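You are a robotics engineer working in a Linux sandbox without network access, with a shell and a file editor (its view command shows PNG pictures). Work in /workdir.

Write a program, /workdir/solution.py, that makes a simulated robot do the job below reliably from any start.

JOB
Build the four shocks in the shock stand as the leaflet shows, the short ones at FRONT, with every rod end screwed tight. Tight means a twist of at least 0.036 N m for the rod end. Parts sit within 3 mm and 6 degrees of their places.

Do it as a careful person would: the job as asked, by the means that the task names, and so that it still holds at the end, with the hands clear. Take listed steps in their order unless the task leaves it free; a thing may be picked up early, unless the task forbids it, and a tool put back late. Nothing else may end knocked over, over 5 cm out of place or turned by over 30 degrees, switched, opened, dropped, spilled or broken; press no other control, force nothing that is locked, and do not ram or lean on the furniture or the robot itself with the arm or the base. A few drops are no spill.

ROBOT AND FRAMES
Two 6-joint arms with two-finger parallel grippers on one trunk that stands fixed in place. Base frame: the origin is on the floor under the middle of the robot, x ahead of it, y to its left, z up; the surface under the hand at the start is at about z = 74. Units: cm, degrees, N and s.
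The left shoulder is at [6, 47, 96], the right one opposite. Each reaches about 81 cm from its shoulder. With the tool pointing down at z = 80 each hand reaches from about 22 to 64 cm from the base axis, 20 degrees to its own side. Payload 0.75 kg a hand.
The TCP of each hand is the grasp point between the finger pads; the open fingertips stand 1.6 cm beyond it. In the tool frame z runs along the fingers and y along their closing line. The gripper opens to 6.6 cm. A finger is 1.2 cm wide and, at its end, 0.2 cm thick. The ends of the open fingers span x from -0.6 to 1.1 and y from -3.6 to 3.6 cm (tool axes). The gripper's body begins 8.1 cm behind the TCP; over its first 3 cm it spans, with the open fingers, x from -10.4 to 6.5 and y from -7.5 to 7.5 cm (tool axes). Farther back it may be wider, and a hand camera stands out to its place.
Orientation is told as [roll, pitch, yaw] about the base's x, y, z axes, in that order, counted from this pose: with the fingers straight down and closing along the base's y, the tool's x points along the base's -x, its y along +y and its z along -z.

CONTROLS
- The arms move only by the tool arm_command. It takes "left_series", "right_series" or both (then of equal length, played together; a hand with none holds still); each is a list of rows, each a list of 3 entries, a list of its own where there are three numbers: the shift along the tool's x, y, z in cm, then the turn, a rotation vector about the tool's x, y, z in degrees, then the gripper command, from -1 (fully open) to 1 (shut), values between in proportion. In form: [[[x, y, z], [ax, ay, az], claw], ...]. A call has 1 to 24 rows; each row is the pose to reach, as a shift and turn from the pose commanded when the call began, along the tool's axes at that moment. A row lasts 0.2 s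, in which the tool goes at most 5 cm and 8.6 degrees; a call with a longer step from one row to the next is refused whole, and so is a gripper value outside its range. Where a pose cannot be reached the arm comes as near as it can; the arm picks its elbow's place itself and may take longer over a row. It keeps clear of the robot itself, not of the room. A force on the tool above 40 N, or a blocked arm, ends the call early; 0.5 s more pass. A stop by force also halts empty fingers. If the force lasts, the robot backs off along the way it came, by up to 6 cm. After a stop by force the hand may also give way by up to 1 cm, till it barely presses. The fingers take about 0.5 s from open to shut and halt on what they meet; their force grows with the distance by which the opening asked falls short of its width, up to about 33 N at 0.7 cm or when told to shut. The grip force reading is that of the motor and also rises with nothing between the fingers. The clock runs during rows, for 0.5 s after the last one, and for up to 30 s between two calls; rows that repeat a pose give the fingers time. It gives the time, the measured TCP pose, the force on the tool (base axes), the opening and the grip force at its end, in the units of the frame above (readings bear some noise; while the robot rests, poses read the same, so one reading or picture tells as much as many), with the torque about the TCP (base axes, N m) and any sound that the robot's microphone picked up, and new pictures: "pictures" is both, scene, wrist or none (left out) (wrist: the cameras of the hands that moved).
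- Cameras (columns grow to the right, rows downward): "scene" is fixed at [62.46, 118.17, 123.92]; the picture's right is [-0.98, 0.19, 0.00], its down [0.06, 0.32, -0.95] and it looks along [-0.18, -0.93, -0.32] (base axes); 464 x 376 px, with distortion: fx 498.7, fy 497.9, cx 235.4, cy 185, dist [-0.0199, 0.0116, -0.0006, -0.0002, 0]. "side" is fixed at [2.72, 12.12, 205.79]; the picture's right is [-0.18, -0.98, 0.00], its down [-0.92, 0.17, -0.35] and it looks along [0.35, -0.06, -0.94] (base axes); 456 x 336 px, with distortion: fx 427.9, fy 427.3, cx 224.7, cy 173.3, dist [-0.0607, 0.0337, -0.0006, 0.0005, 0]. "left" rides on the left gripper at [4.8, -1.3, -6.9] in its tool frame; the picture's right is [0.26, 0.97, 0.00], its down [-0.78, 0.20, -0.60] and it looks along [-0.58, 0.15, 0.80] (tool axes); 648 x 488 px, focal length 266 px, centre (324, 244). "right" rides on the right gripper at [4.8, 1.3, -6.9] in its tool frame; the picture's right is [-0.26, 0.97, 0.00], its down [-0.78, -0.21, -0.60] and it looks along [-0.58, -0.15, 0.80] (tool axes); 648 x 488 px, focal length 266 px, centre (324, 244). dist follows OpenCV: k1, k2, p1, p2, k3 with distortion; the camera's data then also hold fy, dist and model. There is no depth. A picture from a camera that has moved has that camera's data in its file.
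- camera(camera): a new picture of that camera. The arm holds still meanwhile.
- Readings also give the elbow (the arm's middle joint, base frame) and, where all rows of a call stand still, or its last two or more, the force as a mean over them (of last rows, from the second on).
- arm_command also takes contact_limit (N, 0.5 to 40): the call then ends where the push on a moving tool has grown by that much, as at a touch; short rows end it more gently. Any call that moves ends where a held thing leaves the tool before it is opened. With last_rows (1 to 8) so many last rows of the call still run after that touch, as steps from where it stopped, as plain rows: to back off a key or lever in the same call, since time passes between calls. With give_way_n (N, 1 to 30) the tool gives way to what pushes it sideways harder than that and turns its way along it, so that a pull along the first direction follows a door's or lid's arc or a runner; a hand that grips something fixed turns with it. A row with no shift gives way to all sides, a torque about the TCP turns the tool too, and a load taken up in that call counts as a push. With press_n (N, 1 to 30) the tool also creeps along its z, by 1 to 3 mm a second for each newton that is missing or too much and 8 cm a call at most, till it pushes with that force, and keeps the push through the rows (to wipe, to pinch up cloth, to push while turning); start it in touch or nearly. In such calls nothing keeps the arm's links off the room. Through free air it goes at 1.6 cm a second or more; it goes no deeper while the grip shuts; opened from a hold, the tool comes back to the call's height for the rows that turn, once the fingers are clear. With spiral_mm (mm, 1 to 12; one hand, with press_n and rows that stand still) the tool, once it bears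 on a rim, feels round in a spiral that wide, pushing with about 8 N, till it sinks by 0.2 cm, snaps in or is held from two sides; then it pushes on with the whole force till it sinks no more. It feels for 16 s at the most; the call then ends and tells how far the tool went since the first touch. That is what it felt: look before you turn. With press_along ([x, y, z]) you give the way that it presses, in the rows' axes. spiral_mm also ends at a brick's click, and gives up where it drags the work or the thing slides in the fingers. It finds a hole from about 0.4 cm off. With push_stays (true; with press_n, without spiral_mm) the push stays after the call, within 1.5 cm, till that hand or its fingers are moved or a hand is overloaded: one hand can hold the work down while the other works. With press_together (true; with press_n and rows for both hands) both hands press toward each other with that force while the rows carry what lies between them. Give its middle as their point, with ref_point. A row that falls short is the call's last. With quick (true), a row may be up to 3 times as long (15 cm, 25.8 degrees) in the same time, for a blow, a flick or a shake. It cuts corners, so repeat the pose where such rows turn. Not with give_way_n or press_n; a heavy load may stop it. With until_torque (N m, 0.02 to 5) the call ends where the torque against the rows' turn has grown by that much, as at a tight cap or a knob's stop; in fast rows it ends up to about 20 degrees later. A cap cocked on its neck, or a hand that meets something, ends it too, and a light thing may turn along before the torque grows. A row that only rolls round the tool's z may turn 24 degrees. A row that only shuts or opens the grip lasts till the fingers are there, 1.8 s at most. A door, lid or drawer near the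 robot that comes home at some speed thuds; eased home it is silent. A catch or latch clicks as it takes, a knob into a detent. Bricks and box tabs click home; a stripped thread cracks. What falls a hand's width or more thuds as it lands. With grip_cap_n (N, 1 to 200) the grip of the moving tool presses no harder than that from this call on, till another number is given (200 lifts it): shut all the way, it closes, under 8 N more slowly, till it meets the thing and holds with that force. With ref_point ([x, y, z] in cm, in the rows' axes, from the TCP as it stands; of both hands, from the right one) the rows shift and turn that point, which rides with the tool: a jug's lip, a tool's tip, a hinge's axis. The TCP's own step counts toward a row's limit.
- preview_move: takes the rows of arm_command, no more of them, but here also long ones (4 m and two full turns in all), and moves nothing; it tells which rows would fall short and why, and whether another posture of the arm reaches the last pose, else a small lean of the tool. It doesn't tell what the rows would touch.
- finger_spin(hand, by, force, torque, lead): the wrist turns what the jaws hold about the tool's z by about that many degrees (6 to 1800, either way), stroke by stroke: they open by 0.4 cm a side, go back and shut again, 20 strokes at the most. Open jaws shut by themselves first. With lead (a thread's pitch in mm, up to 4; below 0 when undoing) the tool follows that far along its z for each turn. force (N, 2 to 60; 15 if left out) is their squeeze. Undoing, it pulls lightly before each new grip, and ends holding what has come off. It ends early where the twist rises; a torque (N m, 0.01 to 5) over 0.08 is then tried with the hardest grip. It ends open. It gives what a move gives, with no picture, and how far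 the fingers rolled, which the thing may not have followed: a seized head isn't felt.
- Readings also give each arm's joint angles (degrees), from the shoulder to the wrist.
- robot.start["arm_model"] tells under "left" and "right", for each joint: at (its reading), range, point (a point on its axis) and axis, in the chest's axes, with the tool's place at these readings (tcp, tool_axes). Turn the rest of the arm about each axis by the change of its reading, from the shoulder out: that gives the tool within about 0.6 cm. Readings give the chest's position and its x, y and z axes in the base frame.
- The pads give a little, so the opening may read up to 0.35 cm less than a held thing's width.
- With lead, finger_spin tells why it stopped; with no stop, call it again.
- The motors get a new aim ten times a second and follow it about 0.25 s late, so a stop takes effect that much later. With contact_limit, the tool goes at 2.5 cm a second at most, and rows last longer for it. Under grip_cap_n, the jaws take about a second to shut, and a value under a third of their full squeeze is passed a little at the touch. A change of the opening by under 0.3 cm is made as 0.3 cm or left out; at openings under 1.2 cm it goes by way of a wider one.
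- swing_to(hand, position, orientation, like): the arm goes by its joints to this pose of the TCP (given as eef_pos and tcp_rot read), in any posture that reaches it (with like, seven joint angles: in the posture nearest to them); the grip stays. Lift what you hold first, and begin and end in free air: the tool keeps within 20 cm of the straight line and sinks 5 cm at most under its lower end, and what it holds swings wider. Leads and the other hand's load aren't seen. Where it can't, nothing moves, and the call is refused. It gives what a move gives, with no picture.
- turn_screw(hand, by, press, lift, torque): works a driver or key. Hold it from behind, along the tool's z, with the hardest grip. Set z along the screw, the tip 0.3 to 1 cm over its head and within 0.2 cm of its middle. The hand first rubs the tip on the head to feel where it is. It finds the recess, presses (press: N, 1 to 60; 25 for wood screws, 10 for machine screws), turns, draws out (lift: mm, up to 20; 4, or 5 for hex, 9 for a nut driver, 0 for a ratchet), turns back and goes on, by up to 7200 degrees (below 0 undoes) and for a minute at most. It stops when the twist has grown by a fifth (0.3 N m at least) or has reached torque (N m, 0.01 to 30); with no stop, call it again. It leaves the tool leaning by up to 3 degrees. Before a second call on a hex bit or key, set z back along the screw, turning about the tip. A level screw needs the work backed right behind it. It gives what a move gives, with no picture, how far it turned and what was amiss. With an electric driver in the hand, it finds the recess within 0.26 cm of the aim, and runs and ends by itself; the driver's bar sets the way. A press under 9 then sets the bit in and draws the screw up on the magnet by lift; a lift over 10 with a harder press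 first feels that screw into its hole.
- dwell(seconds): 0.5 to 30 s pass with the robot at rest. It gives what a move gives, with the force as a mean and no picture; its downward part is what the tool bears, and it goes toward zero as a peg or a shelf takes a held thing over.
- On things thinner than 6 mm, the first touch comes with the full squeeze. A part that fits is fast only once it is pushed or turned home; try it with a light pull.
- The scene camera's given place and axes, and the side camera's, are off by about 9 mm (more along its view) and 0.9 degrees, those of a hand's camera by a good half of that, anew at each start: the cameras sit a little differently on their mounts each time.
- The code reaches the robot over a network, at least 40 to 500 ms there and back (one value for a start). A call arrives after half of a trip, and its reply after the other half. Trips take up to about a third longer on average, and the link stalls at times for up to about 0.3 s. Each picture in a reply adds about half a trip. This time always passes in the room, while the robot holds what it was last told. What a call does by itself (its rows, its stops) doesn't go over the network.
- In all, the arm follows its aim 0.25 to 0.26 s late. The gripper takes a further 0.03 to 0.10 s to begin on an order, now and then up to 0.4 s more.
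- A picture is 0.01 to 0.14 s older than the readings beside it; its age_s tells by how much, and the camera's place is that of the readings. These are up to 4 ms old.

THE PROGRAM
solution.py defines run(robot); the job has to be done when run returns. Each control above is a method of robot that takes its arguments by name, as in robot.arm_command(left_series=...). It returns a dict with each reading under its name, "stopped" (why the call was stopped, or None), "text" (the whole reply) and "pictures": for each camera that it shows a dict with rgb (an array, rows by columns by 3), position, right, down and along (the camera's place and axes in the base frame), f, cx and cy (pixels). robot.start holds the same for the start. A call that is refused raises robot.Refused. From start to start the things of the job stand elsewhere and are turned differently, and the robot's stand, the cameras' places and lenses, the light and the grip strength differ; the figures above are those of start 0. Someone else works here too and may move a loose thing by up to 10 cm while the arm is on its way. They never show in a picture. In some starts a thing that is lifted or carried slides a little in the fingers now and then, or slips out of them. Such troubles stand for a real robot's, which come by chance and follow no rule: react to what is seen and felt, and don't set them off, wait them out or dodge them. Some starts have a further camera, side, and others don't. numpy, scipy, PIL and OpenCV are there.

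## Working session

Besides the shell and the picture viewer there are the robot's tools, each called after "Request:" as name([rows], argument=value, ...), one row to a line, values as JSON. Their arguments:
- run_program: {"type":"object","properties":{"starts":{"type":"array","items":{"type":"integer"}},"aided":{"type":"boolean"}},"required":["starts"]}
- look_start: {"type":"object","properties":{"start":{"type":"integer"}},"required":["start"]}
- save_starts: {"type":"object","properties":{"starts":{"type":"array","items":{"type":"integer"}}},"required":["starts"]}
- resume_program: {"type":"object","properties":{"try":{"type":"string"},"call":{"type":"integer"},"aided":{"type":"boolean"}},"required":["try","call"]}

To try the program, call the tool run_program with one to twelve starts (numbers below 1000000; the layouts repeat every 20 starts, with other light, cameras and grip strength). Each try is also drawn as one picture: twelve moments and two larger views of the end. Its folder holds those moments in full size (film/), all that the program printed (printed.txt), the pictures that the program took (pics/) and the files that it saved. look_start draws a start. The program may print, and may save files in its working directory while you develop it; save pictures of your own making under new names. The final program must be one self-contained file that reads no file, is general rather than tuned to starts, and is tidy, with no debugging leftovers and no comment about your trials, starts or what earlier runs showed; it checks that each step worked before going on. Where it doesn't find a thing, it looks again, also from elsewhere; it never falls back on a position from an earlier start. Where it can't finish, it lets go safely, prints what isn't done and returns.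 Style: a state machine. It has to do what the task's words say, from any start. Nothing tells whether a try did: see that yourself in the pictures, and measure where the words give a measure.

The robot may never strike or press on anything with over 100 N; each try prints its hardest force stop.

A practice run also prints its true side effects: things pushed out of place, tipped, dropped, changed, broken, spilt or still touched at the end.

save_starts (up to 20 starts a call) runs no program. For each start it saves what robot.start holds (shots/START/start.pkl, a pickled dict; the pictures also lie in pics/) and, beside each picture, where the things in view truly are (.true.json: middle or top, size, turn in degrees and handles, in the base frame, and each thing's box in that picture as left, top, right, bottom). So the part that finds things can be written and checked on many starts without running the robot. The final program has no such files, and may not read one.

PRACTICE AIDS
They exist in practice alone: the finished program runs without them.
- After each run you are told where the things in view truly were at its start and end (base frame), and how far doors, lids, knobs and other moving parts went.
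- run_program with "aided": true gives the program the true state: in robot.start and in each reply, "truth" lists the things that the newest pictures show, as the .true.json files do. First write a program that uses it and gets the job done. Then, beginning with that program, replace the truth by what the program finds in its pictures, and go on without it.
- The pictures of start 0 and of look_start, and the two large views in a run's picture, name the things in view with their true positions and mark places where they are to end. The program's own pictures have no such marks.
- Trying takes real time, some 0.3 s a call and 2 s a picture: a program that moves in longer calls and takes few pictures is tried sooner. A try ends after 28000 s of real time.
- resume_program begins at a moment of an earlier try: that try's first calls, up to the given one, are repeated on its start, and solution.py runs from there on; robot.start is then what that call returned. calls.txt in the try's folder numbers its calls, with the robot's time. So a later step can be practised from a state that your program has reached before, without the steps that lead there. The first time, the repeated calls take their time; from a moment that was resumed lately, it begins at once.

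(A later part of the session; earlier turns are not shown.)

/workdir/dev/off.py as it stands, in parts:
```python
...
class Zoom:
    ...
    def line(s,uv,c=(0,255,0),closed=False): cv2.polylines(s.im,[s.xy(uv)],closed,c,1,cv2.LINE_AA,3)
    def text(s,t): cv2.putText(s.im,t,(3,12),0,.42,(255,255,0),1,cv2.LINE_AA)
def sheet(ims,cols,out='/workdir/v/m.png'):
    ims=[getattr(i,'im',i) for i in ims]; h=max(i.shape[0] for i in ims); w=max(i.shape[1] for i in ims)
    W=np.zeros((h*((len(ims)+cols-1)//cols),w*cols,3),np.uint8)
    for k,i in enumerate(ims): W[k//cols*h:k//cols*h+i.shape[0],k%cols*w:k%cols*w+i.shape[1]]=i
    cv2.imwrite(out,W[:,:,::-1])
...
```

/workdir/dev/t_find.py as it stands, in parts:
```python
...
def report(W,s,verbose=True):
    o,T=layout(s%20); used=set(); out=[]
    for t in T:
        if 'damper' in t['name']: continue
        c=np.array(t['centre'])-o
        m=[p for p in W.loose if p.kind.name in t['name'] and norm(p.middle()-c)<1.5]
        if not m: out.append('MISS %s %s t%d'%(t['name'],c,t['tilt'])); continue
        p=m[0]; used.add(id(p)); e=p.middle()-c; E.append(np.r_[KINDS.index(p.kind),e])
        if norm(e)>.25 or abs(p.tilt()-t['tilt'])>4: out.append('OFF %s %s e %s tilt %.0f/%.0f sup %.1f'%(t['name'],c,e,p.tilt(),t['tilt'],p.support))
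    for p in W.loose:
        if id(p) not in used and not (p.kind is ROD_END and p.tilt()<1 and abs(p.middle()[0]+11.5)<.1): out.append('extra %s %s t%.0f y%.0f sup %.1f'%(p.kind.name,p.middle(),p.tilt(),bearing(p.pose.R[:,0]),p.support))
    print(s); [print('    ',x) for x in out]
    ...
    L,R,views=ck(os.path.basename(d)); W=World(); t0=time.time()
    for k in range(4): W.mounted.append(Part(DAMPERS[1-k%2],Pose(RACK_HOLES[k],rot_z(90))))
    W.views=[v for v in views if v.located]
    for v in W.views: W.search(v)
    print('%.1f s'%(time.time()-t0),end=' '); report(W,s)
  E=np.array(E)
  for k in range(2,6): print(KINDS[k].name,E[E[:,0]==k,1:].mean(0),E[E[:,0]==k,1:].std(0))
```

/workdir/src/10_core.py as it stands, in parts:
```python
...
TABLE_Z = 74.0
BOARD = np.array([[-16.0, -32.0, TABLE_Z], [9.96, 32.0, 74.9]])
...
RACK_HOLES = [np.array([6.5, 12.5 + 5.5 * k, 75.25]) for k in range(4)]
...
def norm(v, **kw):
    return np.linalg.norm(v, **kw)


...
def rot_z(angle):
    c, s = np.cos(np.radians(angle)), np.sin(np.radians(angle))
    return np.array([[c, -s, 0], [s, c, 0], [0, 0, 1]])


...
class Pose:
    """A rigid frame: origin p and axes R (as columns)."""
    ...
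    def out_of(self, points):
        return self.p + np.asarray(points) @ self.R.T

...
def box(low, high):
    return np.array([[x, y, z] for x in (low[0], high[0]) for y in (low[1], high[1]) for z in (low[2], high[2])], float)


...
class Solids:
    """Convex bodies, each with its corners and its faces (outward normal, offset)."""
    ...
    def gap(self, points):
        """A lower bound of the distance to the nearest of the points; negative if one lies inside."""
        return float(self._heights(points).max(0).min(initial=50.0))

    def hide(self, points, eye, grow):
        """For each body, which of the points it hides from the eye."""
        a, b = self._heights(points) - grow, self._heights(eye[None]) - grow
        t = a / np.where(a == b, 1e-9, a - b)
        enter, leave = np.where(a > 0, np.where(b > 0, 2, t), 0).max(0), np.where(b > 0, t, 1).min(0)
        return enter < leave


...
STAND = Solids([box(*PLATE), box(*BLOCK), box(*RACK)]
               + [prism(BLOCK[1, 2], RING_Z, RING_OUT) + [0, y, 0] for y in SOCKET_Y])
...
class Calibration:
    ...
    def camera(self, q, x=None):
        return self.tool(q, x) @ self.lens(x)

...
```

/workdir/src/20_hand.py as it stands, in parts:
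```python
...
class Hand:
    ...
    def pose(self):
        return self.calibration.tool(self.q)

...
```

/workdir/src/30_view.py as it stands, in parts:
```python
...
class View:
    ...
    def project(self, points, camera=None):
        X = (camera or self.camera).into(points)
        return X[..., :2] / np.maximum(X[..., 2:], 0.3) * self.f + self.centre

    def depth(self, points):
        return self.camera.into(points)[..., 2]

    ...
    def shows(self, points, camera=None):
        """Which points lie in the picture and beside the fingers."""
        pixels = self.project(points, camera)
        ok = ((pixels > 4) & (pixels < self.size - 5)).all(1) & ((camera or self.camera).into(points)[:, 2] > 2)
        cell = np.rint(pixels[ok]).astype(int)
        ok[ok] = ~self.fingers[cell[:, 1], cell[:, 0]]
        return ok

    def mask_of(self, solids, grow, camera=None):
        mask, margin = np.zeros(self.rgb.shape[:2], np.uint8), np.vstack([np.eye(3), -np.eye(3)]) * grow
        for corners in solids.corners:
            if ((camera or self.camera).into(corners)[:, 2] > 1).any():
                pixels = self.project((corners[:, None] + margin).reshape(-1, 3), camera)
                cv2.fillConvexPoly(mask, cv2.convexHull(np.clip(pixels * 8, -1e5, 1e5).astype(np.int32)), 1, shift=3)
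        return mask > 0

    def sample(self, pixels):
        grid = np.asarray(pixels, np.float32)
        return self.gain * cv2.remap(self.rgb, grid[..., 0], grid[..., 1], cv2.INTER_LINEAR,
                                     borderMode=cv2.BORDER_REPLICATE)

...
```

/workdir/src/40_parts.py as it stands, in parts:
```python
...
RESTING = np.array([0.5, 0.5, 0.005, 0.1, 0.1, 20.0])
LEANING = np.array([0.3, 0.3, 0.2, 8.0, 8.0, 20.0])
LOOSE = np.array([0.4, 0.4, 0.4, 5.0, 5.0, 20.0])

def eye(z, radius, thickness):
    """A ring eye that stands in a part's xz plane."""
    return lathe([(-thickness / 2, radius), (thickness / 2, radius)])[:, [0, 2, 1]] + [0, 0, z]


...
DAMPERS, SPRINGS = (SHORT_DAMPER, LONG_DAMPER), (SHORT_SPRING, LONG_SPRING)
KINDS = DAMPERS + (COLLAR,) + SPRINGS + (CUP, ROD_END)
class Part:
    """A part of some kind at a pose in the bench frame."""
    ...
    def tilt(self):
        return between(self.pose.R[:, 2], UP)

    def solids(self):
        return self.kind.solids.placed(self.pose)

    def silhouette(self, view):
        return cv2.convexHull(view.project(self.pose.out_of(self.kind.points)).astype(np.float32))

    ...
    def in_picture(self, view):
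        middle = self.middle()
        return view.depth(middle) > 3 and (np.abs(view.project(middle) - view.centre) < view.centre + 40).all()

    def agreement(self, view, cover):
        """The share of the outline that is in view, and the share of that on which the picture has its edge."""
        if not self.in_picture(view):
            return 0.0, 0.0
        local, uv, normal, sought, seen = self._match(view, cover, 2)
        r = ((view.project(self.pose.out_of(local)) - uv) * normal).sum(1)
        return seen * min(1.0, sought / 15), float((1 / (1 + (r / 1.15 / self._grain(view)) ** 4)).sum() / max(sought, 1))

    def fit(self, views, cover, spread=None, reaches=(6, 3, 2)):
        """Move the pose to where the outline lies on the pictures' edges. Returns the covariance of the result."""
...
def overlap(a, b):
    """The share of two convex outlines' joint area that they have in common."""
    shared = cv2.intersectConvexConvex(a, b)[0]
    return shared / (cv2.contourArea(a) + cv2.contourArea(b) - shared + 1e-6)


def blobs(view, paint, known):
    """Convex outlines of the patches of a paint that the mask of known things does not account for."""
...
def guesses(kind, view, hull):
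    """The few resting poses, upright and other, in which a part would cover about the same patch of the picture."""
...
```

```bash
cd /workdir && cat > src/50_world.py <<'E'


# ---------------------------------------------------------------------------------------------------------------------
# What is where
# ---------------------------------------------------------------------------------------------------------------------

FLOOR = Solids([box(*BOARD), box((-90, -120, 70), (90, 120, TABLE_Z))])
LEAFLET_WIDTH, LEAFLET_HEIGHT, LEAFLET_SLANT = 36.0, 23.0, 11.0


def tent(foot, low, high):
    """The standing leaflet, whose foot runs along the y axis of a pose."""
    section = ((0, 0), (LEAFLET_SLANT, LEAFLET_HEIGHT), (2.4 * LEAFLET_SLANT, 0))
    return Solids([foot.out_of([[x, y, z] for x, z in section for y in (low, high)])])


class World:
    """The loose parts, the mounted ones and the leaflet, kept up to date from the pictures."""

    def __init__(self):
        self.loose, self.mounted, self.views = [], [], []
        self.leaflet = tent(Pose([13, 0, TABLE_Z], np.eye(3)), -40, 40)

    def cover(self, *but):
        return sum((part.solids() for part in self.loose + self.mounted if part not in but), STAND)

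    def views_of(self, part, most=7):
        """The newest picture that has the part in it, and the nearest of the others."""
        middle = part.middle()
        views = [view for view in self.views if view.depth(middle) < 45 and view.shows(middle[None])[0]]
        return views[-1:] + sorted(views[:-1], key=lambda view: norm(view.camera.p - middle))[:most - 1]

    def take_in_survey(self, views):
        self.views, self.loose = views, []
        self._find_leaflet()
        for hole in RACK_HOLES:
            self.search_rack(hole)
        for view in views:
            self.search(view)
        for part in list(self.loose):
            votes = np.array([part.agreement(view, self.cover(part)) for view in self.views_of(part)] + [(0.5, 0.4)])
            if np.average(votes[:, 1], weights=votes[:, 0]) < 0.45:
                self.loose.remove(part)

    def take_in(self, view):
        """Follow or drop the loose parts that a new picture should show, and add those that are new."""
        self.views.append(view)
        del self.views[24:-16]
        for part in [part for part in self.loose if part.in_picture(view) and view.depth(part.middle()) < 32]:
            cover = self.cover(part)
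            seen, share = part.agreement(view, cover)
            if seen > 0.5 and share < 0.6:
                moved = Part(part.kind, part.pose, part.spread)
                moved.fit([view], cover)
                share = moved.agreement(view, cover)[1]
                if share > 0.6:
                    part.pose = moved.pose
                elif share < (0.35 if part.kind.paint else 0.2) and seen > 0.6:
                    self.loose.remove(part)
        self.search(view)

    def search(self, view):
        """Try every patch of paint that is not well explained as a part; of rivals the better supported one stays."""
        verdicts = [(part, *part.agreement(view, self.cover(part))) for part in self.loose if part.kind not in DAMPERS]
        unsure = [part for part, seen, share in verdicts if seen > 0.3 and share < 0.75]
        known = view.fingers | view.mask_of(self.cover(*unsure), 0.15)
        for kind in KINDS[2:]:
            for hull in blobs(view, kind.paint, known):
                rivals = [part for part in unsure if part.kind.paint == kind.paint and part in self.loose
                          and overlap(part.silhouette(view), hull) > 0.3]
                cover = self.cover(*rivals)
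                found = [part for part in guesses(kind, view, hull) if self._bears_out(part, view, cover)]
                if found:
                    best = max(found, key=lambda part: part.support)
                    if all(self.weigh(part, cover) < best.support for part in rivals):
                        self.loose = [part for part in self.loose if part not in rivals] + [best]

    def _bears_out(self, part, view, cover):
        if self.leaflet.hide(part.middle()[None], view.camera.p, -0.3).any():
            return False
        part.fit([view], cover)
        seen, share = part.agreement(view, cover)
        if seen < 0.45 or share < 0.5 or cover.gap(part.middle()[None]) < 0 or self.weigh(part, cover) < 0.35:
            return False
        return part.agreement(view, cover)[1] > 0.6 and (part.spread is RESTING or part.tilt() > 15)

    def weigh(self, part, cover):
        """Fit a part to its pictures; its support is about the number of those that bear it out."""
        views = self.views_of(part)
        part.fit(views, cover)
        votes = [seen * max(0.0, share - 0.4) / 0.6 for seen, share in (part.agreement(view, cover) for view in views)]
        part.support = sum(votes) * (1.0 if part.tilt() < 5 else 0.85)
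        return part.support

    def search_rack(self, hole):
        found = [Part(kind, Pose(hole, rot_z(90)), IN_HOLE) for kind in DAMPERS]
        best = max(found, key=lambda part: self.weigh(part, self.cover()) * (1.5 if part.kind.paint else 1.0))
        if best.support > 0.5:
            self.loose.append(best)

    def _find_leaflet(self):
        """Its foot is the line on the table behind which every picture is brighter."""
        xs, ys = np.arange(10.5, 32, 0.25), np.arange(-45.0, 45.0)
        grid = np.stack(np.meshgrid(xs, ys, [TABLE_Z]), -1)[:, :, 0]
        votes, count = np.zeros(grid.shape[:2]), np.zeros(grid.shape[:2])
        for view in self.views:
            seen = (view.shows(grid.reshape(-1, 3)) & (view.depth(grid).ravel() < 50)).reshape(count.shape)
            level = np.log(view.sample(view.project(grid))[..., 0] + 10)
            both = seen[:, 2:] & seen[:, :-2]
            votes[:, 1:-1] += both * np.clip((level[:, 2:] - level[:, :-2] - 0.08) / 0.12, 0, 1)
            count[:, 1:-1] += both
        step = np.pad(votes / np.maximum(count, 1.5), ((0, 0), (1, 1)))
        lines = [(x, yaw) for x in xs for yaw in np.arange(-30, 30.1, 1.0)]
        columns = np.array([(x - xs[0] - ys * np.tan(np.radians(yaw))) / 0.25 + 1.5 for x, yaw in lines])
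        along = step[np.arange(len(ys)), np.clip(columns, 0, len(xs) + 1).astype(int)]
        runs = cv2.blur(along ** 2, (int(LEAFLET_WIDTH) - 1, 1), borderType=cv2.BORDER_CONSTANT)
        best, middle = np.unravel_index(runs.argmax(), runs.shape)
        foot = ys[(along[best] > 0.5) & (np.abs(ys - ys[middle]) < LEAFLET_WIDTH / 2 + 2)]
        if len(foot) > 10:
            x, yaw = lines[best]
            low, high = min(foot[0] - 1, foot[-1] - LEAFLET_WIDTH), max(foot[-1] + 1, foot[0] + LEAFLET_WIDTH)
            self.leaflet = tent(Pose([x - 0.15, 0, TABLE_Z], rot_z(yaw)), low, high)
E
python3 - <<'E'
s=open('/workdir/src/40_parts.py').read()
s=s.replace('LOOSE = np','IN_HOLE = np.array([0.1, 0.1, 0.02, 2.0, 2.0, 0.1])\nLOOSE = np')
open('/workdir/src/40_parts.py','w').write(s)
s=open('/workdir/dev/t_find.py').read()
a=s.index('    for k in range(4): W.mounted'); b=s.index("    print('%.1f s'")
s=s[:a]+'''    W.take_in_survey([v for v in views if v.located])
    v=W.views[2]; z=Zoom(np.clip(v.rgb*v.gain,0,255),(0,0,648,488),.72,.8); c=W.leaflet.corners[0]; z.line(v.project(c[[0,1,3,2]]),closed=True); z.text(str(s)); ims.append(z)
    print([(p.kind.name[:2],round(p.support,1),round(p.tilt(),1)) for p in W.loose if p.kind in DAMPERS], c[:2,:2].ravel())
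'''+s[b:]
s=s.replace('E=[]','E=[]; ims=[]').replace("  E=np.array(E)","  E=np.array(E); sheet(ims,4)").replace("if id(p) not in used and","if id(p) not in used and p.kind not in DAMPERS and")
open('/workdir/dev/t_find.py','w').write(s)
E
python3 dev/t_find.py
```

```text
[('lo', np.float64(3.8), np.float64(0.2)), ('sh', np.float64(3.5), np.float64(0.1)), ('lo', np.float64(2.8), np.float64(0.2)), ('sh', np.float64(2.0), np.float64(0.4))] [ 13.72 -17.9   17.9   21.88]
3.8 s 21
     MISS long spring [-17.8 -37.4  77.8] t0
     extra rod end [-13.33 -26.05  76.2 ] t0 y56 sup 1.4
[('lo', np.float64(4.6), np.float64(0.0)), ('sh', np.float64(2.9), np.float64(0.2)), ('lo', np.float64(2.6), np.float64(0.3)), ('sh', np.float64(1.1), np.float64(0.7))] [17.1 -9.  17.1 29. ]
3.8 s 22
     extra rod end [-11.33 -25.55  76.2 ] t0 y-10 sup 0.9
[('lo', np.float64(4.7), np.float64(0.2)), ('sh', np.float64(3.0), np.float64(0.2)), ('lo', np.float64(1.1), np.float64(0.1)), ('sh', np.float64(1.0), np.float64(0.4))] [ 15.21 -29.84  19.4    9.95]
3.3 s 23
     MISS spring collar [-18.9  38.   74.4] t0
     extra rod end [-12.62 -15.62  76.2 ] t0 y87 sup 4.0
[('lo', np.float64(4.7), np.float64(0.2)), ('sh', np.float64(3.5), np.float64(0.1)), ('lo', np.float64(2.3), np.float64(0.4)), ('sh', np.float64(1.7), np.float64(0.5))] [ 15.82 -10.89  21.11  26.74]
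5.9 s 24
[('lo', np.float64(4.6), np.float64(0.1)), ('sh', np.float64(3.4), np.float64(0.1)), ('lo', np.float64(1.3), np.float64(0.3)), ('sh', np.float64(0.9), np.float64(0.7))] [ 20.9  -22.99  19.58  14.99]
3.6 s 26
     MISS spring collar [-17.7  37.9  74.4] t0
     extra rod end [ -9.82 -24.57  76.2 ] t0 y41 sup 1.7
[('lo', np.float64(4.5), np.float64(0.2)), ('sh', np.float64(3.5), np.float64(0.1)), ('lo', np.float64(1.6), np.float64(0.5)), ('sh', np.float64(1.1), np.float64(0.7))] [19.56 -6.   18.16 33.98]
3.5 s 29
     extra rod end [-12.92 -23.64  76.2 ] t0 y-12 sup 2.8
[('lo', np.float64(4.2), np.float64(0.1)), ('sh', np.float64(3.9), np.float64(0.3)), ('lo', np.float64(2.3), np.float64(0.1)), ('sh', np.float64(1.1), np.float64(0.2))] [ 17.22 -10.99  18.58  27.98]
3.9 s 30
     MISS spring collar [-20.1  31.8  74.4] t0
     extra rod end [-12.11 -14.84  76.2 ] t0 y-61 sup 4.6
[('lo', np.float64(4.8), np.float64(0.4)), ('sh', np.float64(3.7), np.float64(0.1)), ('lo', np.float64(2.5), np.float64(0.5)), ('sh', np.float64(1.9), np.float64(0.8))] [ 18.35 -27.    18.35  11.  ]
5.0 s 34
     extra rod end [-10.43 -22.35  76.2 ] t0 y17 sup 2.1
     extra cup [ -2.22 -20.08  75.35] t0 y2 sup 0.5
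[('lo', np.float64(4.8), np.float64(0.4)), ('sh', np.float64(3.8), np.float64(0.2)), ('lo', np.float64(2.4), np.float64(0.3)), ('sh', np.float64(1.3), np.float64(0.7))] [ 16.7  -21.97  18.69  15.98]
5.0 s 35
     OFF long spring [-12.6 -31.4  78.7] e [ 0.12 -0.98 -0.9 ] tilt 0/0 sup 0.6
     extra rod end [-13.12 -16.93  76.2 ] t0 y45 sup 4.8
[('lo', np.float64(4.7), np.float64(0.5)), ('sh', np.float64(3.9), np.float64(0.0)), ('lo', np.float64(2.4), np.float64(0.3)), ('sh', np.float64(1.1), np.float64(0.4))] [ 19.29 -29.63  13.35   7.9 ]
3.8 s 37
     MISS long spring [  1.9 -35.6  77.8] t0
     extra rod end [-11.63 -11.63  76.2 ] t0 y-17 sup 5.3
     extra rod end [ -9.92 -27.95  76.2 ] t0 y40 sup 1.5
[('lo', np.float64(4.6), np.float64(0.1)), ('sh', np.float64(3.5), np.float64(0.7)), ('lo', np.float64(2.3), np.float64(0.3)), ('sh', np.float64(1.3), np.float64(0.5))] [ 17.77 -10.98  19.87  28.96]
4.3 s 38
     extra rod end [-11.74 -16.62  76.2 ] t0 y27 sup 2.8
[('lo', np.float64(4.9), np.float64(0.3)), ('sh', np.float64(3.7), np.float64(0.3)), ('lo', np.float64(1.6), np.float64(0.3)), ('sh', np.float64(1.3), np.float64(0.7))] [ 21.97 -25.75  16.68  11.88]
6.0 s 39
     extra rod end [-9.93 -9.24 76.2 ] t0 y94 sup 5.6
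     extra rod end [ -9.94 -16.53  76.2 ] t0 y-38 sup 4.6
collar [-0.02  0.06  0.01] [0.03 0.04 0.03]
short spring [-0.01 -0.02  0.  ] [0.03 0.02 0.02]
long spring [ 0.03 -0.1  -0.02] [0.06 0.19 0.19]
cup [-0.03  0.02  0.05] [0.01 0.02 0.01]
```

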